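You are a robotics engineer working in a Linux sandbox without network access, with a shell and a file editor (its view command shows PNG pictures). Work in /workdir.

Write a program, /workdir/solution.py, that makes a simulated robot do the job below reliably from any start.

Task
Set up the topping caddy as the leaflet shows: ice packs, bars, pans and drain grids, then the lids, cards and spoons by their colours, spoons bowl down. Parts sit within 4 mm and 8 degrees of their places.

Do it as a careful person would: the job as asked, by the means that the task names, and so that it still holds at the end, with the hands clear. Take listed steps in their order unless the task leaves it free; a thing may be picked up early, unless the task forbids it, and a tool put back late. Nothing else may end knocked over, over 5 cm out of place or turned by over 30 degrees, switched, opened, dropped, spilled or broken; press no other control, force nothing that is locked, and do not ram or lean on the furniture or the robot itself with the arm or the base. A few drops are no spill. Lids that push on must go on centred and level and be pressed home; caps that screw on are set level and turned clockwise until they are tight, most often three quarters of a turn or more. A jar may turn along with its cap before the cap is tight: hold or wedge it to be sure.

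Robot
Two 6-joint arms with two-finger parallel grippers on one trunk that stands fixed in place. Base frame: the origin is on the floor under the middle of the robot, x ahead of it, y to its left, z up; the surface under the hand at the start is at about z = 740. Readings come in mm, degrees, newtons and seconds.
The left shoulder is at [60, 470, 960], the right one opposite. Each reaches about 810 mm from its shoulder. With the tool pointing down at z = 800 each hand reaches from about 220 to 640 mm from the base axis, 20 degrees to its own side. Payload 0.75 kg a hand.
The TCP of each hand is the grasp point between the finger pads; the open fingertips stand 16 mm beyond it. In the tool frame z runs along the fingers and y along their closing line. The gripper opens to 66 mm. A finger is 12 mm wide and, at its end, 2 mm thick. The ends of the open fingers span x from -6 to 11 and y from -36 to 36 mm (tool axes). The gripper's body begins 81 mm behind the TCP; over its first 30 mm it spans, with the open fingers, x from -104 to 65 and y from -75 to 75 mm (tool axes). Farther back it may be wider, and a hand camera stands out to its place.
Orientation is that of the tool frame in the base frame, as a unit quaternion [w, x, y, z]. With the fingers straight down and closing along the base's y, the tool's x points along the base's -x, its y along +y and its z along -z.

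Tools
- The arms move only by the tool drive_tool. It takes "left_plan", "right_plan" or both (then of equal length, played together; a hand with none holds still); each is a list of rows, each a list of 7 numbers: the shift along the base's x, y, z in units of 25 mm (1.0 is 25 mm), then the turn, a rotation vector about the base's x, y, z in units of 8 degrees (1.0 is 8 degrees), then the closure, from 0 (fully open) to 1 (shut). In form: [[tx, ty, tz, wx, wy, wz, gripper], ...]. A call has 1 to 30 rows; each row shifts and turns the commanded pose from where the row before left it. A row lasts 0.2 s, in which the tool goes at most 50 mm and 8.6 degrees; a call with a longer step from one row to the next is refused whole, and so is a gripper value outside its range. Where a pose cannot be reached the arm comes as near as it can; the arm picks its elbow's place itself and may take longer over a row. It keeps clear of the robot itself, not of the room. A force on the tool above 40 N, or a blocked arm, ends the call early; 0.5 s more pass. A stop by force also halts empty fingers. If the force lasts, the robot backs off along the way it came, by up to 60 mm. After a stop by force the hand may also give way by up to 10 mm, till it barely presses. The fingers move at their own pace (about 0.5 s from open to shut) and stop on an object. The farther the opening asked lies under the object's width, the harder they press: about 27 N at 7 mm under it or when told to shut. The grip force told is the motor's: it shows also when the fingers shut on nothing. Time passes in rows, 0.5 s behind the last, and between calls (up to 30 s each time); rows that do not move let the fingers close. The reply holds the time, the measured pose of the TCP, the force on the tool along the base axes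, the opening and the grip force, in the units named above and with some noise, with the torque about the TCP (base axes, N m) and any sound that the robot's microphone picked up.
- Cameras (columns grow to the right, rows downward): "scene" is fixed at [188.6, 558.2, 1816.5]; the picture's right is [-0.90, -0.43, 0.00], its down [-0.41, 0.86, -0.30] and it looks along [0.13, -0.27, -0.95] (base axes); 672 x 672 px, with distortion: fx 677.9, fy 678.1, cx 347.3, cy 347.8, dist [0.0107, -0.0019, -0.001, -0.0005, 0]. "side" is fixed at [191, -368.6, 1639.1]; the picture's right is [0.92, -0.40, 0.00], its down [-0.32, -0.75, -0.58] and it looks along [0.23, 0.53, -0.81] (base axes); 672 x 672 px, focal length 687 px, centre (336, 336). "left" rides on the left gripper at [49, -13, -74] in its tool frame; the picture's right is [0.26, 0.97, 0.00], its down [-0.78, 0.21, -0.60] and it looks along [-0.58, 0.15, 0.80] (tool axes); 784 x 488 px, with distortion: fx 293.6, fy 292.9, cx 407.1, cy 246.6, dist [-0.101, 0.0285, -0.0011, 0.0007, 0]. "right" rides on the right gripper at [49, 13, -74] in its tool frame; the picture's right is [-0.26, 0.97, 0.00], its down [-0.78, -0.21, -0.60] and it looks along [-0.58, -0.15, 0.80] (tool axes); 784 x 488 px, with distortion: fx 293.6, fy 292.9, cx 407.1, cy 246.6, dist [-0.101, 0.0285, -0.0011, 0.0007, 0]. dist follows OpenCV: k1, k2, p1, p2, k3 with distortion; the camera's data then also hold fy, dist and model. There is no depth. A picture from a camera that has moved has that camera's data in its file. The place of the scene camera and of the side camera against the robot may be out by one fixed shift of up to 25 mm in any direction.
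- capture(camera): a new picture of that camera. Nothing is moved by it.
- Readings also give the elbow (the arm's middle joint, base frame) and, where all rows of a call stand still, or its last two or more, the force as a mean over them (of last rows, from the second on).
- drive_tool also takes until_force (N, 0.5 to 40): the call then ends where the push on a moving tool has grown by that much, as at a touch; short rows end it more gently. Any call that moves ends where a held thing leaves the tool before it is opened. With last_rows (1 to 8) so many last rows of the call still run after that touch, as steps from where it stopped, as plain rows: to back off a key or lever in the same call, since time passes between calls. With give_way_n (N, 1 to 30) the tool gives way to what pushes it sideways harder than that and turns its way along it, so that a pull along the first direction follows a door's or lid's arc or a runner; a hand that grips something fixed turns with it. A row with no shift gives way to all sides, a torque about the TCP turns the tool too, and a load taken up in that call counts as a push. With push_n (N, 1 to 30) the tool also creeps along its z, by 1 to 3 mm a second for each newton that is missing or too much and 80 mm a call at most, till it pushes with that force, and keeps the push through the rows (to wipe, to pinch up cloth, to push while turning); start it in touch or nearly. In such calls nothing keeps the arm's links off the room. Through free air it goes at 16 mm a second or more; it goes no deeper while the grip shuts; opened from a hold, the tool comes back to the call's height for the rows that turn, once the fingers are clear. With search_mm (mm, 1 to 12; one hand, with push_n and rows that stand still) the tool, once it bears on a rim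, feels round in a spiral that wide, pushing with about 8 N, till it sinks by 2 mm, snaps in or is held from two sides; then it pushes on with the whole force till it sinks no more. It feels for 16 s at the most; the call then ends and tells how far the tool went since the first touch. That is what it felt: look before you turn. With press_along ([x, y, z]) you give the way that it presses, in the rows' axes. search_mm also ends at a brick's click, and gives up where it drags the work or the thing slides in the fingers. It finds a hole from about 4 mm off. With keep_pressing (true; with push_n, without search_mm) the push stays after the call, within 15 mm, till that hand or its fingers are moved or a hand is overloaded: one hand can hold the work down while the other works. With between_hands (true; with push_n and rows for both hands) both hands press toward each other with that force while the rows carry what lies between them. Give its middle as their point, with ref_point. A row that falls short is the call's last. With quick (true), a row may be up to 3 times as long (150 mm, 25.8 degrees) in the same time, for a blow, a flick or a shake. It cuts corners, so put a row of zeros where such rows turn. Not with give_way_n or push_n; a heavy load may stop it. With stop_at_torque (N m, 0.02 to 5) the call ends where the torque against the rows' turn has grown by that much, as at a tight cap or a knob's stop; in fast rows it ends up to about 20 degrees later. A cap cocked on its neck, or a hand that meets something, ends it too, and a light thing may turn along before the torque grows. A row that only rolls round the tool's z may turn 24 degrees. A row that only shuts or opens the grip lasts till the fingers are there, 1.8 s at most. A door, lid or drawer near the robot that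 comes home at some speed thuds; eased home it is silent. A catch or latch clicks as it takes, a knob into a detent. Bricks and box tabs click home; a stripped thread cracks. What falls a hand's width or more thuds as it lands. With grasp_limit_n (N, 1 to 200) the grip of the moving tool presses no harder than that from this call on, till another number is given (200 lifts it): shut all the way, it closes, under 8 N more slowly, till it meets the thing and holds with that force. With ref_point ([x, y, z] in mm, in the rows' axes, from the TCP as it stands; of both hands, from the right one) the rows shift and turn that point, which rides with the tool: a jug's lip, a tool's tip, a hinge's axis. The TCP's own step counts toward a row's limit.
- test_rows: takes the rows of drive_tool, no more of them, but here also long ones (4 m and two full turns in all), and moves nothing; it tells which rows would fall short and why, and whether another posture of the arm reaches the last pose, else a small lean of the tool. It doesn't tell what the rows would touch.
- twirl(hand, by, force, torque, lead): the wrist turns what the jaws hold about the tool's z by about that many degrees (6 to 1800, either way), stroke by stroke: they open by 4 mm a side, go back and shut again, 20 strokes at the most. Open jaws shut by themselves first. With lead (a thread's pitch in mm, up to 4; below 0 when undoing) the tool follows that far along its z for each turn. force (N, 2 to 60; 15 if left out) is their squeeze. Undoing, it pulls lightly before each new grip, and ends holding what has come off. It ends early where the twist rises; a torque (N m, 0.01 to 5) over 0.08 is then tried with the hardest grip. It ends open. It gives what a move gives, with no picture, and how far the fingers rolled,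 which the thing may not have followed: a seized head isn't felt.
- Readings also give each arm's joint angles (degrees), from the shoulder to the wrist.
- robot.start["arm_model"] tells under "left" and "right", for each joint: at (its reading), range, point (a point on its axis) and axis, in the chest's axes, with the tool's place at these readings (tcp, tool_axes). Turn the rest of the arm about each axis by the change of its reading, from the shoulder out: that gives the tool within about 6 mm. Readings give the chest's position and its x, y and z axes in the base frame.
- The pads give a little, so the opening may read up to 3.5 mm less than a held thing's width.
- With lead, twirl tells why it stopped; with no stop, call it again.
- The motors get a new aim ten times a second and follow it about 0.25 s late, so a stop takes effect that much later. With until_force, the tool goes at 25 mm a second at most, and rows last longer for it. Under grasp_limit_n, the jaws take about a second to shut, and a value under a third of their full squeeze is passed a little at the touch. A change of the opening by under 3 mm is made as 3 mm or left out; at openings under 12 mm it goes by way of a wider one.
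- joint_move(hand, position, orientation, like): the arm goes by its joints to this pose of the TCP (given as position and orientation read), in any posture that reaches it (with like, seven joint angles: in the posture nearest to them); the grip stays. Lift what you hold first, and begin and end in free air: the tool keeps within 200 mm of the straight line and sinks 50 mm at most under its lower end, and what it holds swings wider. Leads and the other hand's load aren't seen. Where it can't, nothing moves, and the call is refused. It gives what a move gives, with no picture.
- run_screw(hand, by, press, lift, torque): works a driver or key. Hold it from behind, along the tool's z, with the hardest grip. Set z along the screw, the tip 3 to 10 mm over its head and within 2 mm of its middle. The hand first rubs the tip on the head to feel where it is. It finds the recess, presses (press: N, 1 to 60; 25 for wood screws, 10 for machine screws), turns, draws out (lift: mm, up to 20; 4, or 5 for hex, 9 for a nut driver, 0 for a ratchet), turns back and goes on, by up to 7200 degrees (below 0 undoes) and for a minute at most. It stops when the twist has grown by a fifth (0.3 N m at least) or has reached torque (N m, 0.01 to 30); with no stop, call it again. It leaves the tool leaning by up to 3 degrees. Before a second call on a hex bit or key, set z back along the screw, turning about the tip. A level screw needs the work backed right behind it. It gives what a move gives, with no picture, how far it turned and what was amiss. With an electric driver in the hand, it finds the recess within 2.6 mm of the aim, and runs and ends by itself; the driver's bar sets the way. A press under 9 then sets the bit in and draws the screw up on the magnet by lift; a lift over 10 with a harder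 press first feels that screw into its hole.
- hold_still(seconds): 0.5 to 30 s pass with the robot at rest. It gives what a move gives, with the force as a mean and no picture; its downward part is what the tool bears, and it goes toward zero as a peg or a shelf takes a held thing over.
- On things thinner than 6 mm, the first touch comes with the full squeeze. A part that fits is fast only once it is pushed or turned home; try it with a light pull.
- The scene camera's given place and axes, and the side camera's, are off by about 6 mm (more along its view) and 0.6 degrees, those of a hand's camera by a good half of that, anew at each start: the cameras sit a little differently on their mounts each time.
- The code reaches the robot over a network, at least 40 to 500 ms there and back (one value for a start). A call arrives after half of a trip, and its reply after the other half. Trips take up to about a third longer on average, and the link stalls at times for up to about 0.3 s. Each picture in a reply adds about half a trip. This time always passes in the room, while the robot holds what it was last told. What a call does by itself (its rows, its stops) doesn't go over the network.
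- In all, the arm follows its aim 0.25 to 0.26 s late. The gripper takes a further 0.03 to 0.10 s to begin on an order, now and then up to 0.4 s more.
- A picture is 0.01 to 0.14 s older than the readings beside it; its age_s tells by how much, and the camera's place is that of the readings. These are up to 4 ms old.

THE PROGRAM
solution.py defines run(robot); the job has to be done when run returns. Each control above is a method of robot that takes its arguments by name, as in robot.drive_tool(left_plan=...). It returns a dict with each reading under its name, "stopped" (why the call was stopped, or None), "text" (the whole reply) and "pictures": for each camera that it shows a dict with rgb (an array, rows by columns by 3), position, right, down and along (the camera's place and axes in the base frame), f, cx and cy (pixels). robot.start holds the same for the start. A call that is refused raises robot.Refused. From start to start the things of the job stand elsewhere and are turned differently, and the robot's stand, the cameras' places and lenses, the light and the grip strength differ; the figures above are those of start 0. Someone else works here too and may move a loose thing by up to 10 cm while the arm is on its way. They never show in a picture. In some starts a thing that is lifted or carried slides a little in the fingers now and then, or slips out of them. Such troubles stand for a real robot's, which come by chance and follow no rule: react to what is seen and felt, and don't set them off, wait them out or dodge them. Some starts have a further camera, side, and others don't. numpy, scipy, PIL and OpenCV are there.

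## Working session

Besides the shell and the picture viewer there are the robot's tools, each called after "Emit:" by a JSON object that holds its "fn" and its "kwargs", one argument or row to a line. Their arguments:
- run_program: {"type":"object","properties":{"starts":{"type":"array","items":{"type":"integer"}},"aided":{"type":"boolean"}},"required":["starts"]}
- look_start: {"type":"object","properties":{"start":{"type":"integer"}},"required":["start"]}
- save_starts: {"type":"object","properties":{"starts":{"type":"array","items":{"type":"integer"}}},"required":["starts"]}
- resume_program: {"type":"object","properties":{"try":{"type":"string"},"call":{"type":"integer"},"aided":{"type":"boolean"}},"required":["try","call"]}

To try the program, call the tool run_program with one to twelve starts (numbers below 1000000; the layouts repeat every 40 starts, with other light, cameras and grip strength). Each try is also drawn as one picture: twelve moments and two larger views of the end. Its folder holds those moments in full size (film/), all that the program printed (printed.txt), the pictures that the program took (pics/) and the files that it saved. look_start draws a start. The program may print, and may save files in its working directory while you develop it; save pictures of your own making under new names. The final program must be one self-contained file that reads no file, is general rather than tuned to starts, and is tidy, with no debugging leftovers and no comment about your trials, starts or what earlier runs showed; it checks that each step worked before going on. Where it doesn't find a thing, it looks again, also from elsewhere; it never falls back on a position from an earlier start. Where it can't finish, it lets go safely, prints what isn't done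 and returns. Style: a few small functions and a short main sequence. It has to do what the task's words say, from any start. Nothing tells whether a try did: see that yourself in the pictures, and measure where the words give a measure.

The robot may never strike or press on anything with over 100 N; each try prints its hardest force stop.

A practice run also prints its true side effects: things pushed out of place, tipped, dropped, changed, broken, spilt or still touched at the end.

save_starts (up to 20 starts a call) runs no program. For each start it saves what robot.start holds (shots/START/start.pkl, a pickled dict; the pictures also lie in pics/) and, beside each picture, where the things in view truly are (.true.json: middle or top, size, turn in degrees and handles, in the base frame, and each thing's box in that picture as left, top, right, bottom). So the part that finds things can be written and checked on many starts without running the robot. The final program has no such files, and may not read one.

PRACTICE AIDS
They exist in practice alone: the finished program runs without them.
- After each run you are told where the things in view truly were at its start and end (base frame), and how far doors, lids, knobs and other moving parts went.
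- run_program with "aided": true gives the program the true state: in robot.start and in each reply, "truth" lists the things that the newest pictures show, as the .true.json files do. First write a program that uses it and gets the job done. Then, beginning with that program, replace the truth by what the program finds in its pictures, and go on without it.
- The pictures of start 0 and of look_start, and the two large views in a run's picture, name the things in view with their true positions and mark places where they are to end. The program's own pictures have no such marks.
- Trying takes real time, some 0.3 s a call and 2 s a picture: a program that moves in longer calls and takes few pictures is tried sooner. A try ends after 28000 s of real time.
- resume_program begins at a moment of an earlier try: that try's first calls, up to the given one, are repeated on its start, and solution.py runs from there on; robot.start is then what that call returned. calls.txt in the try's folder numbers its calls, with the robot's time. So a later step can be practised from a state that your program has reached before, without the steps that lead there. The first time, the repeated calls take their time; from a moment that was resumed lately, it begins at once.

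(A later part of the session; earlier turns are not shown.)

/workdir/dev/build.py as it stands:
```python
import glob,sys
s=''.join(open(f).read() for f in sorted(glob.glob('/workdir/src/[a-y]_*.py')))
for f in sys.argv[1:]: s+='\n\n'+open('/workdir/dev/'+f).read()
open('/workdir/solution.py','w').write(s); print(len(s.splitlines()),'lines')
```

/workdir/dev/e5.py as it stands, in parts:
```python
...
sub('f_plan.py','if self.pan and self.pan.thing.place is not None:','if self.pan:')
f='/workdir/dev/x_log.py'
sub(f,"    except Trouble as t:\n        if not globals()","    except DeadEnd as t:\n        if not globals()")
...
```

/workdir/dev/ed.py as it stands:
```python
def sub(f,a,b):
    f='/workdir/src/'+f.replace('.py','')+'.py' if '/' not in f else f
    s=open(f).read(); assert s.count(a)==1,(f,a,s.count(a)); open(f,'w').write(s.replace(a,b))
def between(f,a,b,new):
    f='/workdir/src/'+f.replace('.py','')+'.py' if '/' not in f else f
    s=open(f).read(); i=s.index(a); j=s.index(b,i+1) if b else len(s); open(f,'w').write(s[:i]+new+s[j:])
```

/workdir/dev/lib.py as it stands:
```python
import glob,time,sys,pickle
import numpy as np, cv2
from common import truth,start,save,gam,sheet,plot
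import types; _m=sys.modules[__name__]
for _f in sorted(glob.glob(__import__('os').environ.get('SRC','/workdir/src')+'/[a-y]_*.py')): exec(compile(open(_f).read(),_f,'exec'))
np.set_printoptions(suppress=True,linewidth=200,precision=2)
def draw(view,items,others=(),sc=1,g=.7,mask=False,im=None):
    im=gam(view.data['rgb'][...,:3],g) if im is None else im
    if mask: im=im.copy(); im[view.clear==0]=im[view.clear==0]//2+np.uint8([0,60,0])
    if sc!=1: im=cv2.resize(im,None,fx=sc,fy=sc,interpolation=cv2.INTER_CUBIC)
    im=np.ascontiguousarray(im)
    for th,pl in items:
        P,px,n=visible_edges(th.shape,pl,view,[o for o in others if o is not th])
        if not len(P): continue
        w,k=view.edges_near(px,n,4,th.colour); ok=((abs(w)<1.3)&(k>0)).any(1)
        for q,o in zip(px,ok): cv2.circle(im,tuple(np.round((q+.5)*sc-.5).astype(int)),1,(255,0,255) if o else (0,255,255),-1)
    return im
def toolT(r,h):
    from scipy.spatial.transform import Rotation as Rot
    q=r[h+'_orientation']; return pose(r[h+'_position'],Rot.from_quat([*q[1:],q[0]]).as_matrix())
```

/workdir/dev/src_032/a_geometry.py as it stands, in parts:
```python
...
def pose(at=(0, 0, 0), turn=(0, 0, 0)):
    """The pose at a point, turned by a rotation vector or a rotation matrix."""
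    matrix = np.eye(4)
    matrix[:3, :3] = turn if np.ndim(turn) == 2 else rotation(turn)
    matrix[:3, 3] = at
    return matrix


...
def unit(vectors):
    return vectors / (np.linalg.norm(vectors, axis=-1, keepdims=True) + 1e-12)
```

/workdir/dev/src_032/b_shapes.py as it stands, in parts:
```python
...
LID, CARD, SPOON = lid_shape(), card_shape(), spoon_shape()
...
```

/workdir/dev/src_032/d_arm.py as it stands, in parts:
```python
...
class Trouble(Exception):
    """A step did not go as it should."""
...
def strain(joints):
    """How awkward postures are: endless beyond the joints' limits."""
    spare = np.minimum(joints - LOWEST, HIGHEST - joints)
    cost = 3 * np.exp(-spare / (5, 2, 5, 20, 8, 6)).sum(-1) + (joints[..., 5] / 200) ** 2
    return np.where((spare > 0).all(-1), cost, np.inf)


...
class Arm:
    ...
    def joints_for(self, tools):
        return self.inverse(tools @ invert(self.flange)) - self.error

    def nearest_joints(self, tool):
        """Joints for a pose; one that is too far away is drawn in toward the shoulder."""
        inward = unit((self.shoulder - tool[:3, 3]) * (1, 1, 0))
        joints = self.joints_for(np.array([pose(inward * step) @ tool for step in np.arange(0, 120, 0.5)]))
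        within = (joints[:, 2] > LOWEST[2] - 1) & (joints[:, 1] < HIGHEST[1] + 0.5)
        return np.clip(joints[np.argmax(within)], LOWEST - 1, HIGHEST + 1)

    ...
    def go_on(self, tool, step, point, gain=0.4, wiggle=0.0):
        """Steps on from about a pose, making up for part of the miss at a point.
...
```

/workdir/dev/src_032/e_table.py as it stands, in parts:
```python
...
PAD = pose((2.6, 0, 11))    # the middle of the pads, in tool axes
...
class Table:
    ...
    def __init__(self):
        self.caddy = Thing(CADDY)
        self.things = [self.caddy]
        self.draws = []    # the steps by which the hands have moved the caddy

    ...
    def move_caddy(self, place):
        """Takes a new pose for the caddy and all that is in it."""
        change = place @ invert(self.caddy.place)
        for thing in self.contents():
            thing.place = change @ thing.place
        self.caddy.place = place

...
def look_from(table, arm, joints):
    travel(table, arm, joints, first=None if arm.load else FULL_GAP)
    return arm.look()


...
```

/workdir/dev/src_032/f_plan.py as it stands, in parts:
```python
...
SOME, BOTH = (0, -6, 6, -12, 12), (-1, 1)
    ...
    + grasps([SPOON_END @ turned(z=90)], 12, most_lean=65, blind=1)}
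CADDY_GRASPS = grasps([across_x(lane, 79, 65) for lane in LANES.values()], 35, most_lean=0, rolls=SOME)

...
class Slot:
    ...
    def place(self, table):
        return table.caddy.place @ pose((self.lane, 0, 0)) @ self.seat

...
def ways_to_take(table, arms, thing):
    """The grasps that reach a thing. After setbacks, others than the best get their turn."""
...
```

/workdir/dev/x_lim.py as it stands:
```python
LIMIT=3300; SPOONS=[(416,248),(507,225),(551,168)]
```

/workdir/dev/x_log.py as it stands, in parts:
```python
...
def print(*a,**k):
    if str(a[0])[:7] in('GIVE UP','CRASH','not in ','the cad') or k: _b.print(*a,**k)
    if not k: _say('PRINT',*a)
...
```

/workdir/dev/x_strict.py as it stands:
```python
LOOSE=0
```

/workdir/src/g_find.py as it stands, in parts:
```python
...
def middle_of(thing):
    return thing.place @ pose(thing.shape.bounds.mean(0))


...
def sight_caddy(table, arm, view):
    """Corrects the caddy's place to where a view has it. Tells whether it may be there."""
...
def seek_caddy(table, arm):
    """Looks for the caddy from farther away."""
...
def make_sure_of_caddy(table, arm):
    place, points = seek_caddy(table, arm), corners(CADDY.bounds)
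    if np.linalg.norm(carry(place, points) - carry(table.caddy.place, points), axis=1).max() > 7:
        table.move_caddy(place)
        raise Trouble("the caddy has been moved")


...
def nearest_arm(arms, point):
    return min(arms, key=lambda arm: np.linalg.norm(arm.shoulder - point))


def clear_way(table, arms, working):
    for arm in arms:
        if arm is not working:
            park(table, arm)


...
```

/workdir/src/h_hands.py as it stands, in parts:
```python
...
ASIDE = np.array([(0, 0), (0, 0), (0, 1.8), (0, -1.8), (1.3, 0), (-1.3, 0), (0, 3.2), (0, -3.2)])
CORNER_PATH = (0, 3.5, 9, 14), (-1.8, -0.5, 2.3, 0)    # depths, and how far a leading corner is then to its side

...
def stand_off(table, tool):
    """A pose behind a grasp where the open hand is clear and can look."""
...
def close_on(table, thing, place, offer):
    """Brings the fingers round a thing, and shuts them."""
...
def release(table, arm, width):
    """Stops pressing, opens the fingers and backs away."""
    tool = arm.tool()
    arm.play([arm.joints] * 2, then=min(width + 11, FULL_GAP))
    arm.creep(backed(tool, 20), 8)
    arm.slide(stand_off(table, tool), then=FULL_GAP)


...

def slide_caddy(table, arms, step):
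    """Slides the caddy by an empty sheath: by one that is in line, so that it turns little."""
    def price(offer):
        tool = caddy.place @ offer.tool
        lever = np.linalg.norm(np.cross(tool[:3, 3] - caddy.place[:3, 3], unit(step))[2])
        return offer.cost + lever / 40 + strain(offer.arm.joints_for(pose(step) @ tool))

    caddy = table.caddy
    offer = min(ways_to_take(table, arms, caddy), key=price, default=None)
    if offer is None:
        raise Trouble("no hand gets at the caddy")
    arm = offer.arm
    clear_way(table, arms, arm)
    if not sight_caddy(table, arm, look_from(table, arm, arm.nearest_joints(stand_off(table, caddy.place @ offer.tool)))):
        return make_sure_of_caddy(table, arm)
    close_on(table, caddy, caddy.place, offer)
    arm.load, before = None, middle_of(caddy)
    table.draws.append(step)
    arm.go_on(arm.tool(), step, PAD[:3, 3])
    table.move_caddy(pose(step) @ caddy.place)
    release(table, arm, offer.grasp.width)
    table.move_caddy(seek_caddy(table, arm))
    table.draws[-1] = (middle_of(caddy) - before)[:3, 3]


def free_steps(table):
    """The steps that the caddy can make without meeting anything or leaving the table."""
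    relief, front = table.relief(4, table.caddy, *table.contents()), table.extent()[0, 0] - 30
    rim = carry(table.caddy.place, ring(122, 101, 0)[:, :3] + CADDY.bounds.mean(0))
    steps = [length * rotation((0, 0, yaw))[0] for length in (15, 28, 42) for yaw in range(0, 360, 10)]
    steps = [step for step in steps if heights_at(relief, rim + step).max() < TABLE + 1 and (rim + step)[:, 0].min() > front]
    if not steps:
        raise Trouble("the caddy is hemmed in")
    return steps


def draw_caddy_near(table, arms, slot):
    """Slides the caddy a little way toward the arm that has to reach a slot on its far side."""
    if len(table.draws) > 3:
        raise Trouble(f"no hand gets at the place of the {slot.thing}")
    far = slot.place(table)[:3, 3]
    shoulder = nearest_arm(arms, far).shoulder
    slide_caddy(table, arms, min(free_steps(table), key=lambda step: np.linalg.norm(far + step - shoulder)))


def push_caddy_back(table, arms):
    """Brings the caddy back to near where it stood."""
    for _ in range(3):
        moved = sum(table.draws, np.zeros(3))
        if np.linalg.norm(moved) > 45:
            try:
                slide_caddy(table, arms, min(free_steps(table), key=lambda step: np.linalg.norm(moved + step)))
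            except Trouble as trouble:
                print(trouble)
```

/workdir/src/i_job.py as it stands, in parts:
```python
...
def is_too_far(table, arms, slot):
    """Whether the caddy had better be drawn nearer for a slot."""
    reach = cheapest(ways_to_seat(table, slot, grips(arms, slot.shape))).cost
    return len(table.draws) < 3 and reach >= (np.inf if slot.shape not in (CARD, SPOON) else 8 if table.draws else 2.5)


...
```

```bash
cd /workdir/dev; cat > /tmp/e3.py <<'E'
import sys; sys.path.insert(0,'/workdir/dev')
from ed import *
sub('f_plan','35, most_lean=0, rolls=SOME)','35, most_lean=25, rolls=SOME)')
between('h_hands','def slide_caddy(','def free_steps(','')
between('h_hands','def draw_caddy_near(','                print(trouble)','''def slide_caddy(table, arms, wish):
    """Slides the caddy by a sheath, as near as it can to a wished step. One that is in line turns it least."""
    def price(offer):
        tool = caddy.place @ offer.tool
        lever = np.linalg.norm(np.cross(tool[:3, 3] - caddy.place[:3, 3], unit(step))[2])
        return offer.cost + lever / 40 + strain(offer.arm.joints_for(pose(step) @ tool))

    table.draws.append(np.zeros(3))
    caddy, step = table.caddy, min(free_steps(table), key=lambda step: np.linalg.norm(step - wish))
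    offer = min(ways_to_take(table, arms, caddy), key=price, default=None)
    if offer is None:
        raise Trouble("no hand gets at the caddy")
    arm = offer.arm
    clear_way(table, arms, arm)
    if not sight_caddy(table, arm, look_from(table, arm, arm.nearest_joints(stand_off(table, caddy.place @ offer.tool)))):
        return make_sure_of_caddy(table, arm)
    close_on(table, caddy, caddy.place, offer)
    arm.load, before, table.draws[-1] = None, middle_of(caddy), step
    arm.go_on(arm.tool(), step, PAD[:3, 3])
    table.move_caddy(pose(step) @ caddy.place)
    release(table, arm, offer.grasp.width)
    table.move_caddy(seek_caddy(table, arm))
    table.draws[-1] = (middle_of(caddy) - before)[:3, 3]


def draw_caddy_near(table, arms, slot):
    """Slides the caddy a little way toward the arm that has to reach a slot on its far side."""
    if len(table.draws) > MOST_DRAWS:
        raise Trouble(f"no hand gets at the place of the {slot.thing}")
    far = slot.place(table)[:3, 3]
    slide_caddy(table, arms, nearest_arm(arms, far).shoulder - far)


def push_caddy_back(table, arms):
    """Brings the caddy back to near where it stood."""
    for _ in range(4):
        moved = sum(table.draws, np.zeros(3))
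        if np.linalg.norm(moved) > 45:
            try:
                slide_caddy(table, arms, -moved)
            except Trouble as trouble:
''')
sub('h_hands','''CORNER_PATH =''','''MOST_DRAWS = 5
CORNER_PATH =''')
sub('i_job','''    return len(table.draws) < 3 and reach >= (np.inf if slot.shape not in (CARD, SPOON) else 8 if table.draws else 2.5)
''','''    is_drawn = len(table.draws) > 1 or np.any(table.draws)
    return len(table.draws) < MOST_DRAWS and reach >= (np.inf if slot.shape not in (CARD, SPOON) else 8 if is_drawn else 2.5)
''')
sub('e_table','''# the steps by which the hands have moved the caddy''','''# how far the caddy went each time that a hand was to slide it''')
E
cat ed.py; python /tmp/e3.py; sed -n '/^def nudge/,$p' ../src/h_hands.py
```

```text
def sub(f,a,b):
    f='/workdir/src/'+f.replace('.py','')+'.py' if '/' not in f else f
    s=open(f).read(); assert s.count(a)==1,(f,a,s.count(a)); open(f,'w').write(s.replace(a,b))
def between(f,a,b,new):
    f='/workdir/src/'+f.replace('.py','')+'.py' if '/' not in f else f
    s=open(f).read(); i=s.index(a); j=s.index(b,i+1) if b else len(s); open(f,'w').write(s[:i]+new+s[j:])
def nudge(table, arms, thing):
    """Draws along a thing that the fingers cannot get round, with their tips on it."""
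    cost, arm, tool, step = min(ways_to_nudge(table, arms, thing), key=lambda way: way[0])
    if np.isinf(cost):
        raise Trouble(f"no hand gets at the {thing}")
    clear_way(table, arms, arm)
    travel(table, arm, arm.nearest_joints(raised(tool, 30)), then=1)
    arm.settle(raised(tool, 6), PAD[:3, 3], -UP)
    arm.push_on(raised(tool, 6), -12 * UP, PAD[:3, 3], 2)
    arm.go_on(arm.tool(), step - UP, PAD[:3, 3], 0)
    arm.slide(raised(arm.tool(), 50), then=FULL_GAP)
    thing.place = pose(step) @ thing.place
    measure(table, arm, thing, [arm.look()])


def free_steps(table):
    """The steps that the caddy can make without meeting anything or leaving the table."""
    relief, front = table.relief(4, table.caddy, *table.contents()), table.extent()[0, 0] - 30
    rim = carry(table.caddy.place, ring(122, 101, 0)[:, :3] + CADDY.bounds.mean(0))
    steps = [length * rotation((0, 0, yaw))[0] for length in (15, 28, 42) for yaw in range(0, 360, 10)]
    steps = [step for step in steps if heights_at(relief, rim + step).max() < TABLE + 1 and (rim + step)[:, 0].min() > front]
    if not steps:
        raise Trouble("the caddy is hemmed in")
    return steps


def slide_caddy(table, arms, wish):
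    """Slides the caddy by a sheath, as near as it can to a wished step. One that is in line turns it least."""
    def price(offer):
        tool = caddy.place @ offer.tool
        lever = np.linalg.norm(np.cross(tool[:3, 3] - caddy.place[:3, 3], unit(step))[2])
        return offer.cost + lever / 40 + strain(offer.arm.joints_for(pose(step) @ tool))

    table.draws.append(np.zeros(3))
    caddy, step = table.caddy, min(free_steps(table), key=lambda step: np.linalg.norm(step - wish))
    offer = min(ways_to_take(table, arms, caddy), key=price, default=None)
    if offer is None:
        raise Trouble("no hand gets at the caddy")
    arm = offer.arm
    clear_way(table, arms, arm)
    if not sight_caddy(table, arm, look_from(table, arm, arm.nearest_joints(stand_off(table, caddy.place @ offer.tool)))):
        return make_sure_of_caddy(table, arm)
    close_on(table, caddy, caddy.place, offer)
    arm.load, before, table.draws[-1] = None, middle_of(caddy), step
    arm.go_on(arm.tool(), step, PAD[:3, 3])
    table.move_caddy(pose(step) @ caddy.place)
    release(table, arm, offer.grasp.width)
    table.move_caddy(seek_caddy(table, arm))
    table.draws[-1] = (middle_of(caddy) - before)[:3, 3]


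def draw_caddy_near(table, arms, slot):
    """Slides the caddy a little way toward the arm that has to reach a slot on its far side."""
    if len(table.draws) > MOST_DRAWS:
        raise Trouble(f"no hand gets at the place of the {slot.thing}")
    far = slot.place(table)[:3, 3]
    slide_caddy(table, arms, nearest_arm(arms, far).shoulder - far)


def push_caddy_back(table, arms):
    """Brings the caddy back to near where it stood."""
    for _ in range(4):
        moved = sum(table.draws, np.zeros(3))
        if np.linalg.norm(moved) > 45:
            try:
                slide_caddy(table, arms, -moved)
            except Trouble as trouble:
                print(trouble)
```

```bash
cd /workdir; python dev/build.py x_log.py x_strict.py x_guard.py x_lim.py; cd dev; (timeout 280 python sim.py 13 -xx_log.py -xx_strict.py 2>&1 | tail -5; grep -E "PRINT|slide_caddy|FILL .*spoon" log.txt | cut -c1-120 | tail)
```

```text
2431 lines
13 40 41 37 37 20 22 22 20 39 39 18 18 19 19 20 19 37 37 46 calls 552 59s {'touch green spoon hand_over/close_on -5': 2, 'touch green spoon hand_over/close_on -10': 1} {}
  51  432 c562  FILL yellow spoon -76.0
  53  469 c609  FILL green spoon 0.0
  56  506 c656  FILL red spoon 76.0
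  56  506 c656    slide_caddy 
```

```bash
cd /workdir/dev; ls -la log.txt; tail -25 sim.py | cut -c1-220
```

```text
-rw-r--r-- 1 agent agent 118278 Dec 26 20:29 log.txt
        return s.reply()
    def capture(s,camera):
        s.pics+=1; a=s.arms[camera]; p=a.forward(s.q[camera])@a.nominal_mount
        return dict(pictures={camera:dict(s.start['pictures'][camera],position=p[:3,3],right=p[:3,0],down=p[:3,1],along=p[:3,2])})
def oracle(thing,views,guess,spread,others=(),frame=None): return Fit(guess,.9,100,np.eye(6))
lib.fit=oracle; SAID=collections.Counter(); lib.print=lambda *a:SAID.update([str(a[0])[:40]])
lib.spot_caddy=lambda T,a,v,r=0:Fit(T.caddy.place,.9,100)
W={}; _co=lib.close_on
def co(T,th,pl,o):
    W[o.arm.side]=o.grasp.width-.7
    try: _co(T,th,pl,o)
    finally: W.clear()
lib.close_on=co
for f in [a[2:] for a in sys.argv if a[:2]=='-x']: exec(compile(open(f).read(),f,'exec'),lib.__dict__)
fill,all_slots=lib.fill,lib.all_slots
for st in [int(a) for a in sys.argv[1:] if a[0]!='-']:
    T,arms=world(st,np.random.default_rng(st)); F=Fake(start(st)); F.bind(T,arms); getattr(lib,'_S',{}).update(table=T,arms=arms,cad=dict(centre=[0,0])); t0=time.time(); slots=all_slots(); out=[]; F.slot=''
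    for a in arms: park(T,a)
    for sl in slots:
        sl.thing=choose_thing(T,sl,slots); F.slot=str(sl.thing); n=F.n
        try: fill(T,arms,sl); out.append(str(F.n-n))
        except (Trouble,DeadEnd) as e:
            out.append('XX'); sl.thing.place=sl.place(T)
            for a in arms: a.load=None
    print(st,' '.join(out),'calls',F.n,'%.0fs'%(time.time()-t0),str(dict(F.warn))[:330],str(dict(SAID))[:200],flush=True); SAID.clear()
```

```bash
cd /workdir/dev; sed -i 's/    for sl in slots:\r\?$/    for sl in in_order(T,arms,slots):/' sim.py; grep -n "in_order" sim.py; for s in 7 14 28 2; do (mkdir -p /tmp/s$s; timeout 250 python sim.py $s 2>&1 | tail -2 | cut -c1-420) & done; wait; nproc
```

```text
51:    for sl in in_order(T,arms,slots):
2 40 23 36 19 21 20 20 20 22 20 19 18 18 19 20 20 48 37 36 calls 478 102s {'touch blue ice pack seat/let_go 0': 1, 'touch drain grid seat/let_go 0': 2, 'touch red spoon hand_over/close_on -5': 2, 'touch red spoon hand_over/close_on -10': 1} {}
28 40 42 37 20 21 21 22 39 39 22 19 18 19 19 19 19 35 37 37 calls 527 119s {'touch blue ice pack seat/let_go -5': 1} {}
14 40 41 37 44 20 21 22 20 39 22 19 18 18 20 19 19 48 37 37 calls 543 120s {'touch bar nudge -5': 2} {}
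7 40 42 37 37 20 21 22 20 39 40 18 18 18 21 20 19 48 37 37 calls 556 124s {} {}
2
```

Emit:
{"fn": "run_program", "kwargs": {
  "starts": [1053,1057,1058,1079,1076,1047,1054,1068,1065,1042],
  "aided": true
}}

```text
start 1053: the program ran to its end; ended at 1842 s after 864 calls; force stops 0; side effects: none; picture: runs/033_start1053/film.png
truly, at the start (base frame, mm): topping caddy middle [517.0, 116.0, 775.0], turned -81.0 degrees; ice pack middle [564.0, -100.0, 754.0], turned -92.0 degrees; pan bar middle [415.0, -281.0, 756.0], turned -89.0 degrees; ice pack middle [564.0, -178.0, 754.0], turned -86.0 degrees; pan bar middle [443.0, -326.0, 757.0], turned 110.0 degrees; topping pan middle [405.0, 510.0, 769.0], turned -89.0 degrees; drain grid middle [409.0, -99.0, 758.0], turned -89.0 degrees; yellow pan lid middle [548.0, 418.0, 758.0], turned -89.0 degrees; cheese card middle [639.0, 332.0, 764.0], turned -89.0 degrees; yellow topping spoon middle [583.0, -275.0, 753.0], turned 91.0 degrees; topping pan middle [407.0, 416.0, 769.0], turned -89.0 degrees; drain grid middle [409.0, -165.0, 758.0], turned -89.0 degrees; green pan lid middle [549.0, 324.0, 758.0], turned -89.0 degrees; chives card middle [636.0, 508.0, 764.0], turned -89.0 degrees; green topping spoon middle [583.0, -313.0, 753.0], turned 91.0 degrees; topping pan middle [408.0, 322.0, 769.0], turned -89.0 degrees
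truly, at the end (base frame, mm): topping caddy middle [485.0, 134.0, 775.0], turned -78.0 degrees; ice pack middle [481.0, 184.0, 762.0], turned 102.0 degrees; pan bar middle [485.0, 172.0, 804.0], turned 102.0 degrees; ice pack middle [505.0, 86.0, 762.0], turned 103.0 degrees; pan bar middle [501.0, 98.0, 804.0], turned -78.0 degrees; topping pan middle [509.0, 60.0, 799.0], turned 102.0 degrees; drain grid middle [476.0, 208.0, 792.0], turned -77.0 degrees; yellow pan lid middle [478.0, 208.0, 831.0], turned -77.0 degrees; cheese card middle [382.0, 189.0, 772.0], turned -78.0 degrees; yellow topping spoon middle [549.0, 224.0, 815.0], turned -78.0 degrees; topping pan middle [492.0, 136.0, 799.0], turned 102.0 degrees; drain grid middle [494.0, 134.0, 792.0], turned 102.0 degrees; green pan lid middle [491.0, 135.0, 831.0], turned -78.0 degrees; chives card middle [398.0, 115.0, 772.0], turned -78.0 degrees; green topping spoon middle [567.0, 150.0, 814.0], turned -78.0 degrees; topping pan middle [477.0, 209.0, 799.0], turned -77.0 degrees
the caddy is set up
calls 864 real 1071 s, in robot 847 s, cpu 124 s rss 218

start 1057: the program ran to its end; ended at 2351 s after 1005 calls; force stops 0; side effects: none; picture: runs/033_start1057/film.png
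truly, at the start (base frame, mm): topping caddy middle [499.0, 71.0, 775.0], turned -84.0 degrees; ice pack middle [564.0, -124.0, 754.0], turned -90.0 degrees; pan bar middle [423.0, -311.0, 756.0], turned -87.0 degrees; ice pack middle [568.0, -202.0, 754.0], turned -84.0 degrees; pan bar middle [371.0, -382.0, 756.0], turned 52.0 degrees; topping pan middle [408.0, 459.0, 769.0], turned -90.0 degrees; drain grid middle [409.0, -129.0, 758.0], turned -87.0 degrees; yellow pan lid middle [549.0, 365.0, 758.0], turned -90.0 degrees; cheese card middle [639.0, 277.0, 764.0], turned -90.0 degrees; yellow topping spoon middle [590.0, -299.0, 753.0], turned 93.0 degrees; topping pan middle [408.0, 365.0, 769.0], turned -90.0 degrees; drain grid middle [412.0, -195.0, 758.0], turned -87.0 degrees; green pan lid middle [549.0, 271.0, 758.0], turned -90.0 degrees; chives card middle [639.0, 453.0, 764.0], turned -90.0 degrees; green topping spoon middle [592.0, -337.0, 753.0], turned 93.0 degrees; topping pan middle [408.0, 271.0, 769.0], turned -90.0 degrees
truly, at the end (base frame, mm): topping caddy middle [479.0, 82.0, 775.0], turned -77.0 degrees; ice pack middle [474.0, 133.0, 762.0], turned 103.0 degrees; pan bar middle [477.0, 120.0, 804.0], turned 13.0 degrees; ice pack middle [501.0, 35.0, 762.0], turned 103.0 degrees; pan bar middle [495.0, 46.0, 804.0], turned -77.0 degrees; topping pan middle [504.0, 10.0, 799.0], turned 103.0 degrees; drain grid middle [468.0, 157.0, 792.0], turned -76.0 degrees; yellow pan lid middle [469.0, 158.0, 831.0], turned -76.0 degrees; cheese card middle [375.0, 134.0, 772.0], turned -77.0 degrees; yellow topping spoon middle [545.0, 172.0, 814.0], turned -77.0 degrees; topping pan middle [486.0, 83.0, 799.0], turned 104.0 degrees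; drain grid middle [487.0, 80.0, 792.0], turned 104.0 degrees; green pan lid middle [487.0, 82.0, 831.0], turned -76.0 degrees; chives card middle [392.0, 61.0, 772.0], turned -77.0 degrees; green topping spoon middle [560.0, 98.0, 814.0], turned -77.0 degrees; topping pan middle [468.0, 157.0, 799.0], turned -77.0 degrees
the caddy is set up
calls 1005 real 1291 s, in robot 1039 s, cpu 153 s rss 237

start 1058: the program ran to its end; ended at 1976 s after 802 calls; force stops 0; side effects: none; picture: runs/033_start1058/film.png
truly, at the start (base frame, mm): topping caddy middle [470.0, 87.0, 775.0], turned -90.0 degrees; ice pack middle [567.0, -95.0, 754.0], turned -93.0 degrees; pan bar middle [417.0, -275.0, 756.0], turned -90.0 degrees; ice pack middle [567.0, -173.0, 754.0], turned -87.0 degrees; pan bar middle [440.0, -342.0, 756.0], turned 69.0 degrees; topping pan middle [397.0, 506.0, 769.0], turned -90.0 degrees; drain grid middle [412.0, -93.0, 758.0], turned -90.0 degrees; yellow pan lid middle [538.0, 412.0, 758.0], turned -90.0 degrees; cheese card middle [628.0, 324.0, 764.0], turned -90.0 degrees; yellow topping spoon middle [584.0, -271.0, 753.0], turned 90.0 degrees; topping pan middle [397.0, 412.0, 769.0], turned -90.0 degrees; drain grid middle [412.0, -159.0, 758.0], turned -90.0 degrees; green pan lid middle [538.0, 318.0, 758.0], turned -90.0 degrees; chives card middle [628.0, 500.0, 764.0], turned -90.0 degrees; green topping spoon middle [584.0, -309.0, 753.0], turned 90.0 degrees; topping pan middle [397.0, 318.0, 769.0], turned -90.0 degrees
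truly, at the end (base frame, mm): topping caddy middle [437.0, 114.0, 775.0], turned -87.0 degrees; ice pack middle [443.0, 165.0, 762.0], turned 93.0 degrees; pan bar middle [443.0, 152.0, 804.0], turned 93.0 degrees; ice pack middle [447.0, 63.0, 762.0], turned 93.0 degrees; pan bar middle [447.0, 77.0, 804.0], turned -87.0 degrees; topping pan middle [450.0, 39.0, 799.0], turned 93.0 degrees; drain grid middle [442.0, 190.0, 792.0], turned -87.0 degrees; yellow pan lid middle [442.0, 190.0, 831.0], turned -87.0 degrees; cheese card middle [344.0, 185.0, 772.0], turned 93.0 degrees; yellow topping spoon middle [515.0, 193.0, 815.0], turned -87.0 degrees; topping pan middle [445.0, 114.0, 799.0], turned 93.0 degrees; drain grid middle [446.0, 113.0, 792.0], turned -87.0 degrees; green pan lid middle [446.0, 113.0, 831.0], turned -87.0 degrees; chives card middle [348.0, 108.0, 772.0], turned 93.0 degrees; green topping spoon middle [521.0, 117.0, 814.0], turned -87.0 degrees; topping pan middle [442.0, 190.0, 799.0], turned -87.0 degrees
the caddy is set up
calls 802 real 1071 s, in robot 862 s, cpu 117 s rss 216

start 1079: the program ran to its end; ended at 1971 s after 922 calls; force stops 0; side effects: none; picture: runs/033_start1079/film.png
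truly, at the start (base frame, mm): topping caddy middle [447.0, 154.0, 775.0], turned -85.0 degrees; ice pack middle [529.0, -62.0, 754.0], turned -97.0 degrees; pan bar middle [367.0, -231.0, 756.0], turned -94.0 degrees; ice pack middle [524.0, -140.0, 754.0], turned -91.0 degrees; pan bar middle [365.0, -267.0, 756.0], turned -94.0 degrees; topping pan middle [358.0, 559.0, 769.0], turned -90.0 degrees; drain grid middle [375.0, -49.0, 758.0], turned -94.0 degrees; yellow pan lid middle [499.0, 465.0, 758.0], turned -90.0 degrees; cheese card middle [589.0, 377.0, 764.0], turned -90.0 degrees; yellow topping spoon middle [535.0, -239.0, 753.0], turned 86.0 degrees; topping pan middle [358.0, 465.0, 769.0], turned -90.0 degrees; drain grid middle [370.0, -115.0, 758.0], turned -94.0 degrees; green pan lid middle [499.0, 371.0, 758.0], turned -90.0 degrees; chives card middle [589.0, 553.0, 764.0], turned -90.0 degrees; green topping spoon middle [532.0, -277.0, 753.0], turned 86.0 degrees; topping pan middle [358.0, 371.0, 769.0], turned -90.0 degrees
truly, at the end (base frame, mm): topping caddy middle [447.0, 154.0, 775.0], turned -85.0 degrees; ice pack middle [449.0, 204.0, 762.0], turned -86.0 degrees; pan bar middle [452.0, 193.0, 804.0], turned -85.0 degrees; ice pack middle [460.0, 105.0, 762.0], turned 95.0 degrees; pan bar middle [457.0, 117.0, 804.0], turned -85.0 degrees; topping pan middle [461.0, 78.0, 799.0], turned 94.0 degrees; drain grid middle [447.0, 229.0, 792.0], turned -86.0 degrees; yellow pan lid middle [448.0, 231.0, 831.0], turned -85.0 degrees; cheese card middle [352.0, 222.0, 772.0], turned -85.0 degrees; yellow topping spoon middle [524.0, 236.0, 814.0], turned -85.0 degrees; topping pan middle [454.0, 155.0, 799.0], turned -86.0 degrees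; drain grid middle [455.0, 154.0, 792.0], turned -87.0 degrees; green pan lid middle [455.0, 154.0, 831.0], turned -86.0 degrees; chives card middle [358.0, 147.0, 772.0], turned 95.0 degrees; green topping spoon middle [531.0, 159.0, 814.0], turned -85.0 degrees; topping pan middle [447.0, 230.0, 799.0], turned -85.0 degrees
the caddy is set up
calls 922 real 1151 s, in robot 887 s, cpu 154 s rss 233

start 1076: the program ran to its end; ended at 2042 s after 891 calls; force stops 0; side effects: none; picture: runs/033_start1076/film.png
truly, at the start (base frame, mm): topping caddy middle [508.0, 221.0, 775.0], turned -91.0 degrees; ice pack middle [559.0, 0.0, 754.0], turned -88.0 degrees; pan bar middle [424.0, -192.0, 756.0], turned -85.0 degrees; ice pack middle [565.0, -78.0, 754.0], turned -82.0 degrees; pan bar middle [427.0, -228.0, 756.0], turned -85.0 degrees; topping pan middle [408.0, 609.0, 769.0], turned -90.0 degrees; drain grid middle [404.0, -11.0, 758.0], turned -85.0 degrees; yellow pan lid middle [549.0, 515.0, 758.0], turned -90.0 degrees; cheese card middle [639.0, 427.0, 764.0], turned -90.0 degrees; yellow topping spoon middle [591.0, -174.0, 753.0], turned 95.0 degrees; topping pan middle [408.0, 515.0, 769.0], turned -90.0 degrees; drain grid middle [409.0, -77.0, 758.0], turned -85.0 degrees; green pan lid middle [549.0, 421.0, 758.0], turned -90.0 degrees; chives card middle [639.0, 603.0, 764.0], turned -90.0 degrees; green topping spoon middle [594.0, -212.0, 753.0], turned 95.0 degrees; topping pan middle [408.0, 421.0, 769.0], turned -90.0 degrees
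truly, at the end (base frame, mm): topping caddy middle [508.0, 221.0, 775.0], turned -91.0 degrees; ice pack middle [517.0, 272.0, 762.0], turned -91.0 degrees; pan bar middle [517.0, 259.0, 804.0], turned -91.0 degrees; ice pack middle [515.0, 170.0, 762.0], turned 89.0 degrees; pan bar middle [515.0, 183.0, 804.0], turned -91.0 degrees; topping pan middle [515.0, 145.0, 799.0], turned 89.0 degrees; drain grid middle [516.0, 296.0, 792.0], turned -91.0 degrees; yellow pan lid middle [516.0, 297.0, 831.0], turned -91.0 degrees; cheese card middle [420.0, 297.0, 772.0], turned -90.0 degrees; yellow topping spoon middle [592.0, 295.0, 814.0], turned -91.0 degrees; topping pan middle [515.0, 220.0, 799.0], turned 89.0 degrees; drain grid middle [516.0, 220.0, 792.0], turned -91.0 degrees; green pan lid middle [516.0, 220.0, 831.0], turned -91.0 degrees; chives card middle [419.0, 221.0, 772.0], turned 90.0 degrees; green topping spoon middle [592.0, 218.0, 814.0], turned -91.0 degrees; topping pan middle [515.0, 296.0, 799.0], turned -91.0 degrees
the caddy is set up
calls 891 real 1131 s, in robot 892 s, cpu 128 s rss 217

start 1047: the program ran to its end; ended at 2126 s after 864 calls; force stops 0; side effects: none; picture: runs/033_start1047/film.png
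truly, at the start (base frame, mm): topping caddy middle [525.0, 111.0, 775.0], turned -91.0 degrees; ice pack middle [581.0, -97.0, 754.0], turned -95.0 degrees; pan bar middle [423.0, -270.0, 756.0], turned -92.0 degrees; ice pack middle [577.0, -175.0, 754.0], turned -89.0 degrees; pan bar middle [391.0, -347.0, 746.0], turned 87.0 degrees; topping pan middle [402.0, 502.0, 769.0], turned -90.0 degrees; drain grid middle [426.0, -88.0, 758.0], turned -92.0 degrees; yellow pan lid middle [543.0, 408.0, 758.0], turned -90.0 degrees; cheese card middle [632.0, 320.0, 764.0], turned -90.0 degrees; yellow topping spoon middle [590.0, -274.0, 753.0], turned 88.0 degrees; topping pan middle [402.0, 408.0, 769.0], turned -90.0 degrees; drain grid middle [423.0, -154.0, 758.0], turned -92.0 degrees; green pan lid middle [542.0, 314.0, 758.0], turned -90.0 degrees; chives card middle [633.0, 496.0, 764.0], turned -90.0 degrees; green topping spoon middle [589.0, -312.0, 753.0], turned 88.0 degrees; topping pan middle [401.0, 314.0, 769.0], turned -90.0 degrees
truly, at the end (base frame, mm): topping caddy middle [505.0, 129.0, 775.0], turned -83.0 degrees; ice pack middle [506.0, 179.0, 762.0], turned 96.0 degrees; pan bar middle [509.0, 167.0, 804.0], turned -83.0 degrees; ice pack middle [520.0, 80.0, 762.0], turned -83.0 degrees; pan bar middle [517.0, 92.0, 804.0], turned 97.0 degrees; topping pan middle [523.0, 54.0, 799.0], turned 97.0 degrees; drain grid middle [505.0, 207.0, 792.0], turned -82.0 degrees; yellow pan lid middle [505.0, 206.0, 831.0], turned -83.0 degrees; cheese card middle [408.0, 194.0, 772.0], turned -83.0 degrees; yellow topping spoon middle [581.0, 213.0, 814.0], turned -84.0 degrees; topping pan middle [513.0, 129.0, 799.0], turned 97.0 degrees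; drain grid middle [513.0, 131.0, 792.0], turned 98.0 degrees; green pan lid middle [513.0, 129.0, 831.0], turned -82.0 degrees; chives card middle [417.0, 119.0, 772.0], turned 97.0 degrees; green topping spoon middle [588.0, 138.0, 814.0], turned -82.0 degrees; topping pan middle [505.0, 206.0, 799.0], turned -83.0 degrees
the caddy is set up
calls 864 real 1161 s, in robot 934 s, cpu 122 s rss 214

start 1054: the program ran to its end; ended at 2090 s after 944 calls; force stops 0; side effects: none; picture: runs/033_start1054/film.png
truly, at the start (base frame, mm): topping caddy middle [518.0, 96.0, 775.0], turned -97.0 degrees; ice pack middle [567.0, -95.0, 754.0], turned -93.0 degrees; pan bar middle [445.0, -344.0, 746.0], turned 88.0 degrees; ice pack middle [567.0, -173.0, 754.0], turned -87.0 degrees; pan bar middle [417.0, -311.0, 756.0], turned -90.0 degrees; topping pan middle [408.0, 509.0, 769.0], turned -90.0 degrees; drain grid middle [412.0, -93.0, 758.0], turned -90.0 degrees; yellow pan lid middle [549.0, 415.0, 758.0], turned -90.0 degrees; cheese card middle [639.0, 327.0, 764.0], turned -90.0 degrees; yellow topping spoon middle [584.0, -271.0, 753.0], turned 90.0 degrees; topping pan middle [408.0, 415.0, 769.0], turned -90.0 degrees; drain grid middle [412.0, -159.0, 758.0], turned -90.0 degrees; green pan lid middle [549.0, 321.0, 758.0], turned -90.0 degrees; chives card middle [639.0, 503.0, 764.0], turned -90.0 degrees; green topping spoon middle [584.0, -309.0, 753.0], turned 90.0 degrees; topping pan middle [408.0, 321.0, 769.0], turned -90.0 degrees
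truly, at the end (base frame, mm): topping caddy middle [499.0, 113.0, 775.0], turned -89.0 degrees; ice pack middle [506.0, 164.0, 762.0], turned 91.0 degrees; pan bar middle [508.0, 76.0, 804.0], turned 91.0 degrees; ice pack middle [509.0, 64.0, 762.0], turned -89.0 degrees; pan bar middle [506.0, 151.0, 804.0], turned -89.0 degrees; topping pan middle [509.0, 36.0, 799.0], turned -89.0 degrees; drain grid middle [505.0, 185.0, 792.0], turned -88.0 degrees; yellow pan lid middle [505.0, 186.0, 831.0], turned -89.0 degrees; cheese card middle [408.0, 187.0, 772.0], turned -89.0 degrees; yellow topping spoon middle [581.0, 189.0, 814.0], turned -89.0 degrees; topping pan middle [508.0, 112.0, 799.0], turned 91.0 degrees; drain grid middle [510.0, 112.0, 792.0], turned 91.0 degrees; green pan lid middle [509.0, 112.0, 831.0], turned -89.0 degrees; chives card middle [410.0, 111.0, 772.0], turned 91.0 degrees; green topping spoon middle [584.0, 113.0, 814.0], turned -89.0 degrees; topping pan middle [505.0, 187.0, 799.0], turned -89.0 degrees
the caddy is set up
calls 944 real 1187 s, in robot 919 s, cpu 161 s rss 258

start 1068: the program ran to its end; ended at 2089 s after 883 calls; force stops 0; side effects: none; picture: runs/033_start1068/film.png
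truly, at the start (base frame, mm): topping caddy middle [503.0, 59.0, 775.0], turned -89.0 degrees; ice pack middle [565.0, -142.0, 754.0], turned -95.0 degrees; pan bar middle [410.0, -318.0, 756.0], turned -92.0 degrees; ice pack middle [563.0, -220.0, 754.0], turned -89.0 degrees; pan bar middle [409.0, -354.0, 756.0], turned -92.0 degrees; topping pan middle [408.0, 459.0, 769.0], turned -90.0 degrees; drain grid middle [410.0, -136.0, 758.0], turned -92.0 degrees; yellow pan lid middle [549.0, 365.0, 758.0], turned -90.0 degrees; cheese card middle [639.0, 277.0, 764.0], turned -90.0 degrees; yellow topping spoon middle [577.0, -319.0, 753.0], turned 88.0 degrees; topping pan middle [408.0, 365.0, 769.0], turned -90.0 degrees; drain grid middle [408.0, -202.0, 758.0], turned -92.0 degrees; green pan lid middle [549.0, 271.0, 758.0], turned -90.0 degrees; chives card middle [639.0, 453.0, 764.0], turned -90.0 degrees; green topping spoon middle [576.0, -357.0, 753.0], turned 88.0 degrees; topping pan middle [408.0, 271.0, 769.0], turned -90.0 degrees
truly, at the end (base frame, mm): topping caddy middle [498.0, 61.0, 775.0], turned -86.0 degrees; ice pack middle [502.0, 111.0, 762.0], turned 94.0 degrees; pan bar middle [503.0, 99.0, 804.0], turned 94.0 degrees; ice pack middle [509.0, 12.0, 762.0], turned 93.0 degrees; pan bar middle [506.0, 23.0, 804.0], turned 93.0 degrees; topping pan middle [510.0, -15.0, 799.0], turned 93.0 degrees; drain grid middle [500.0, 138.0, 792.0], turned 93.0 degrees; yellow pan lid middle [501.0, 136.0, 831.0], turned -86.0 degrees; cheese card middle [404.0, 130.0, 772.0], turned -86.0 degrees; yellow topping spoon middle [574.0, 140.0, 815.0], turned -87.0 degrees; topping pan middle [504.0, 61.0, 799.0], turned -87.0 degrees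; drain grid middle [506.0, 59.0, 792.0], turned 92.0 degrees; green pan lid middle [505.0, 61.0, 831.0], turned -87.0 degrees; chives card middle [408.0, 56.0, 772.0], turned -86.0 degrees; green topping spoon middle [581.0, 65.0, 814.0], turned -86.0 degrees; topping pan middle [500.0, 137.0, 799.0], turned -86.0 degrees
the caddy is set up
calls 883 real 1199 s, in robot 904 s, cpu 180 s rss 250

start 1065: the program ran to its end; ended at 2497 s after 1155 calls; force stops 0; side effects: none; picture: runs/033_start1065/film.png
truly, at the start (base frame, mm): topping caddy middle [554.0, 158.0, 775.0], turned -77.0 degrees; ice pack middle [611.0, -54.0, 754.0], turned -89.0 degrees; pan bar middle [473.0, -243.0, 756.0], turned -86.0 degrees; ice pack middle [616.0, -132.0, 754.0], turned -83.0 degrees; pan bar middle [419.0, -295.0, 757.0], turned -75.0 degrees; topping pan middle [458.0, 559.0, 769.0], turned -90.0 degrees; drain grid middle [456.0, -62.0, 758.0], turned -86.0 degrees; yellow pan lid middle [599.0, 465.0, 758.0], turned -90.0 degrees; cheese card middle [689.0, 377.0, 764.0], turned -90.0 degrees; yellow topping spoon middle [640.0, -228.0, 753.0], turned 94.0 degrees; topping pan middle [458.0, 465.0, 769.0], turned -90.0 degrees; drain grid middle [460.0, -128.0, 758.0], turned -86.0 degrees; green pan lid middle [599.0, 371.0, 758.0], turned -90.0 degrees; chives card middle [689.0, 553.0, 764.0], turned -90.0 degrees; green topping spoon middle [642.0, -266.0, 753.0], turned 94.0 degrees; topping pan middle [458.0, 371.0, 769.0], turned -90.0 degrees
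truly, at the end (base frame, mm): topping caddy middle [533.0, 171.0, 775.0], turned -70.0 degrees; ice pack middle [521.0, 220.0, 762.0], turned -69.0 degrees; pan bar middle [527.0, 209.0, 804.0], turned 110.0 degrees; ice pack middle [560.0, 126.0, 762.0], turned -69.0 degrees; pan bar middle [553.0, 138.0, 804.0], turned 111.0 degrees; topping pan middle [566.0, 103.0, 799.0], turned 111.0 degrees; drain grid middle [515.0, 242.0, 792.0], turned -69.0 degrees; yellow pan lid middle [515.0, 244.0, 831.0], turned -69.0 degrees; cheese card middle [423.0, 211.0, 772.0], turned 110.0 degrees; yellow topping spoon middle [587.0, 270.0, 814.0], turned -70.0 degrees; topping pan middle [540.0, 173.0, 799.0], turned 111.0 degrees; drain grid middle [541.0, 172.0, 792.0], turned 111.0 degrees; green pan lid middle [540.0, 172.0, 831.0], turned -69.0 degrees; chives card middle [449.0, 140.0, 772.0], turned 111.0 degrees; green topping spoon middle [611.0, 199.0, 814.0], turned -69.0 degrees; topping pan middle [514.0, 244.0, 799.0], turned -69.0 degrees
the caddy is set up
calls 1155 real 1432 s, in robot 1124 s, cpu 206 s rss 231

start 1042: the program ran to its end; ended at 1732 s after 750 calls; force stops 0; side effects: none; picture: runs/033_start1042/film.png
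truly, at the start (base frame, mm): topping caddy middle [465.0, 78.0, 775.0], turned -164.0 degrees; ice pack middle [562.0, -139.0, 754.0], turned -91.0 degrees; pan bar middle [420.0, -325.0, 756.0], turned -88.0 degrees; ice pack middle [565.0, -217.0, 754.0], turned -85.0 degrees; pan bar middle [421.0, -361.0, 756.0], turned -88.0 degrees; topping pan middle [408.0, 459.0, 769.0], turned -90.0 degrees; drain grid middle [407.0, -143.0, 758.0], turned -88.0 degrees; yellow pan lid middle [549.0, 365.0, 758.0], turned -90.0 degrees; cheese card middle [639.0, 277.0, 764.0], turned -90.0 degrees; yellow topping spoon middle [587.0, -314.0, 753.0], turned 92.0 degrees; topping pan middle [408.0, 365.0, 769.0], turned -90.0 degrees; drain grid middle [410.0, -209.0, 758.0], turned -88.0 degrees; green pan lid middle [549.0, 271.0, 758.0], turned -90.0 degrees; chives card middle [639.0, 453.0, 764.0], turned -90.0 degrees; green topping spoon middle [588.0, -352.0, 753.0], turned 92.0 degrees; topping pan middle [408.0, 271.0, 769.0], turned -90.0 degrees
truly, at the end (base frame, mm): topping caddy middle [448.0, 91.0, 775.0], turned -165.0 degrees; ice pack middle [498.0, 96.0, 762.0], turned -165.0 degrees; pan bar middle [487.0, 94.0, 804.0], turned -165.0 degrees; ice pack middle [403.0, 68.0, 762.0], turned 15.0 degrees; pan bar middle [414.0, 73.0, 804.0], turned -165.0 degrees; topping pan middle [378.0, 63.0, 799.0], turned 15.0 degrees; drain grid middle [525.0, 105.0, 792.0], turned -165.0 degrees; yellow pan lid middle [525.0, 104.0, 831.0], turned -165.0 degrees; cheese card middle [499.0, 197.0, 772.0], turned 15.0 degrees; yellow topping spoon middle [544.0, 28.0, 814.0], turned -165.0 degrees; topping pan middle [451.0, 83.0, 799.0], turned 15.0 degrees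; drain grid middle [451.0, 85.0, 792.0], turned -165.0 degrees; green pan lid middle [451.0, 84.0, 831.0], turned -165.0 degrees; chives card middle [424.0, 177.0, 772.0], turned 15.0 degrees; green topping spoon middle [471.0, 10.0, 814.0], turned -165.0 degrees; topping pan middle [525.0, 103.0, 799.0], turned 15.0 degrees
the caddy is set up
calls 750 real 976 s, in robot 769 s, cpu 106 s rss 216
```

```bash
cd /workdir; grep -l "truly" -r runs/033_start1053 | head; cat dev/hv.py | cut -c1-200 | head -30; for s in 1053 1057 1058 1079 1076 1047 1054 1068 1065 1042; do echo "== $s"; grep -E "PRINT|TEXT|slide_caddy|nudge|set_down" runs/033_start$s/log.txt | awk '{$1="";$2=""; print}' | cut -c1-90 | sed 's/PRINT the //' | tr '\n' ';' | cut -c1-1100; echo; done
```

```text
runs/033_start1053/solution.py
"""hv.py RUN...: truth of the load at hover against the slot, by kind (first tries)"""
import sys,glob,re,numpy as np,collections
for kind in ('ice','bar','pan','grid','lid','card','spoon'):
    ok=collections.Counter()
    for run in sys.argv[1:]:
      for d in sorted(glob.glob(f'/workdir/runs/{run}*')):
        n=0
        for l in open(d+'/log.txt'):
            if ' FILL ' in l: n=0
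            if "'PLAN'" in l: seat="'seat'" in l
            if "'LOWER'" in l and kind in l.split("'")[3] and seat:
                ok[min(n,1),'True' in l.split("'true'")[0]]+=1; n+=1
    print(kind,'first',ok[0,True],'/',ok[0,True]+ok[0,False],'later',ok[1,True],'/',ok[1,True]+ok[1,False])
== 1053
  c201 bar did not go in;  c479 drain grid does not sit right;  c662 slide_caddy;  c720 red spoon does not sit right;  c864 caddy is set up;

== 1057
  c158 blue ice pack does not sit right;  c171 TEXT stopped in row 8 (right hand): the held thing left the tool; the commanded pos;  c171 bar slipped out of the right hand;  c422 drain grid did not go in;  c437 drain grid does not sit right;  c464 drain grid did not go in;  c628 red card did not go in;  c643 slide_caddy;  c704 red spoon does not sit right;  c730 red spoon does not sit right;  c854 yellow spoon does not sit right;  c903 red spoon does not sit right;  c951 green spoon does not sit right;  c1005 caddy is set up;

== 1058
  c103 blue ice pack does not sit right;  c618 slide_caddy;  c802 caddy is set up;

== 1079
  c279 pan does not sit right;  c287 pan is not where it was;  c358 pan does not sit right;  c430 drain grid did not go in;  c445 drain grid does not sit right;  c521 drain grid does not sit right;  c797 green spoon does not sit right;  c870 yellow spoon does not sit right;  c922 caddy is set up;

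== 1076
  c103 blue ice pack does not sit right;  c132 blue ice pack does not sit right;  c323 bar does not sit right;  c400 pan does not sit right;  c891 caddy is set up;

== 1047
  c203 bar did not go in;  c419 drain grid did not go in;  c609 green card did not go in;  c650 slide_caddy;  c757 green spoon does not sit right;  c864 caddy is set up;

== 1054
  c210 nudge;  c219 nudge;  c242 fingers met something at the bar;  c362 TEXT stopped in row 15 (left hand): the held thing left the tool; the commanded pos;  c362 pan slipped out of the left hand;  c565 green lid did not go in;  c707 slide_caddy;  c862 yellow spoon does not sit right;  c890 yellow spoon does not sit right;  c944 caddy is set up;

== 1068
  c116 TEXT stopped in row 7 (right hand): the held thing left the tool; the commanded pos;  c116 blue ice pack slipped out of the right hand;  c168 TEXT stopped in row 5 (left hand): the held thing left the tool; the commanded pose;  c168 blue ice pack slipped out of the left hand;  c306 TEXT stopped in row 4 (left hand): the held thing left the tool; the commanded pose;  c306 pan slipped out of the left hand;  c376 pan does not sit right;  c530 drain grid does not sit right;  c715 slide_caddy;  c883 caddy is set up;

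== 1065
  c84 TEXT stopped in row 7 (left hand): the held thing left the tool; the commanded pose ;  c84 blue ice pack slipped out of the left hand;  c185 blue ice pack does not sit right;  c220 fingers did not get a good hold of the bar;  c228 bar is not where it was;  c349 pan does not sit right;  c457 drain grid does not sit right;  c631 red lid does not sit right;  c667 green card is not where it was;  c719 green card did not go in;  c754 red card did not go in;  c762 red card did not go in;  c771 red card did not go in;  c790 slide_caddy;  c943 yellow spoon does not sit right;  c983 green lid does not sit right;  c1027 green spoon does not sit right;  c1061 red lid does not sit right;  c1104 red spoon does not sit right;  c1155 caddy is set up;

== 1042
  c256 pan does not sit right;  c566 slide_caddy;  c750 caddy is set up;
```

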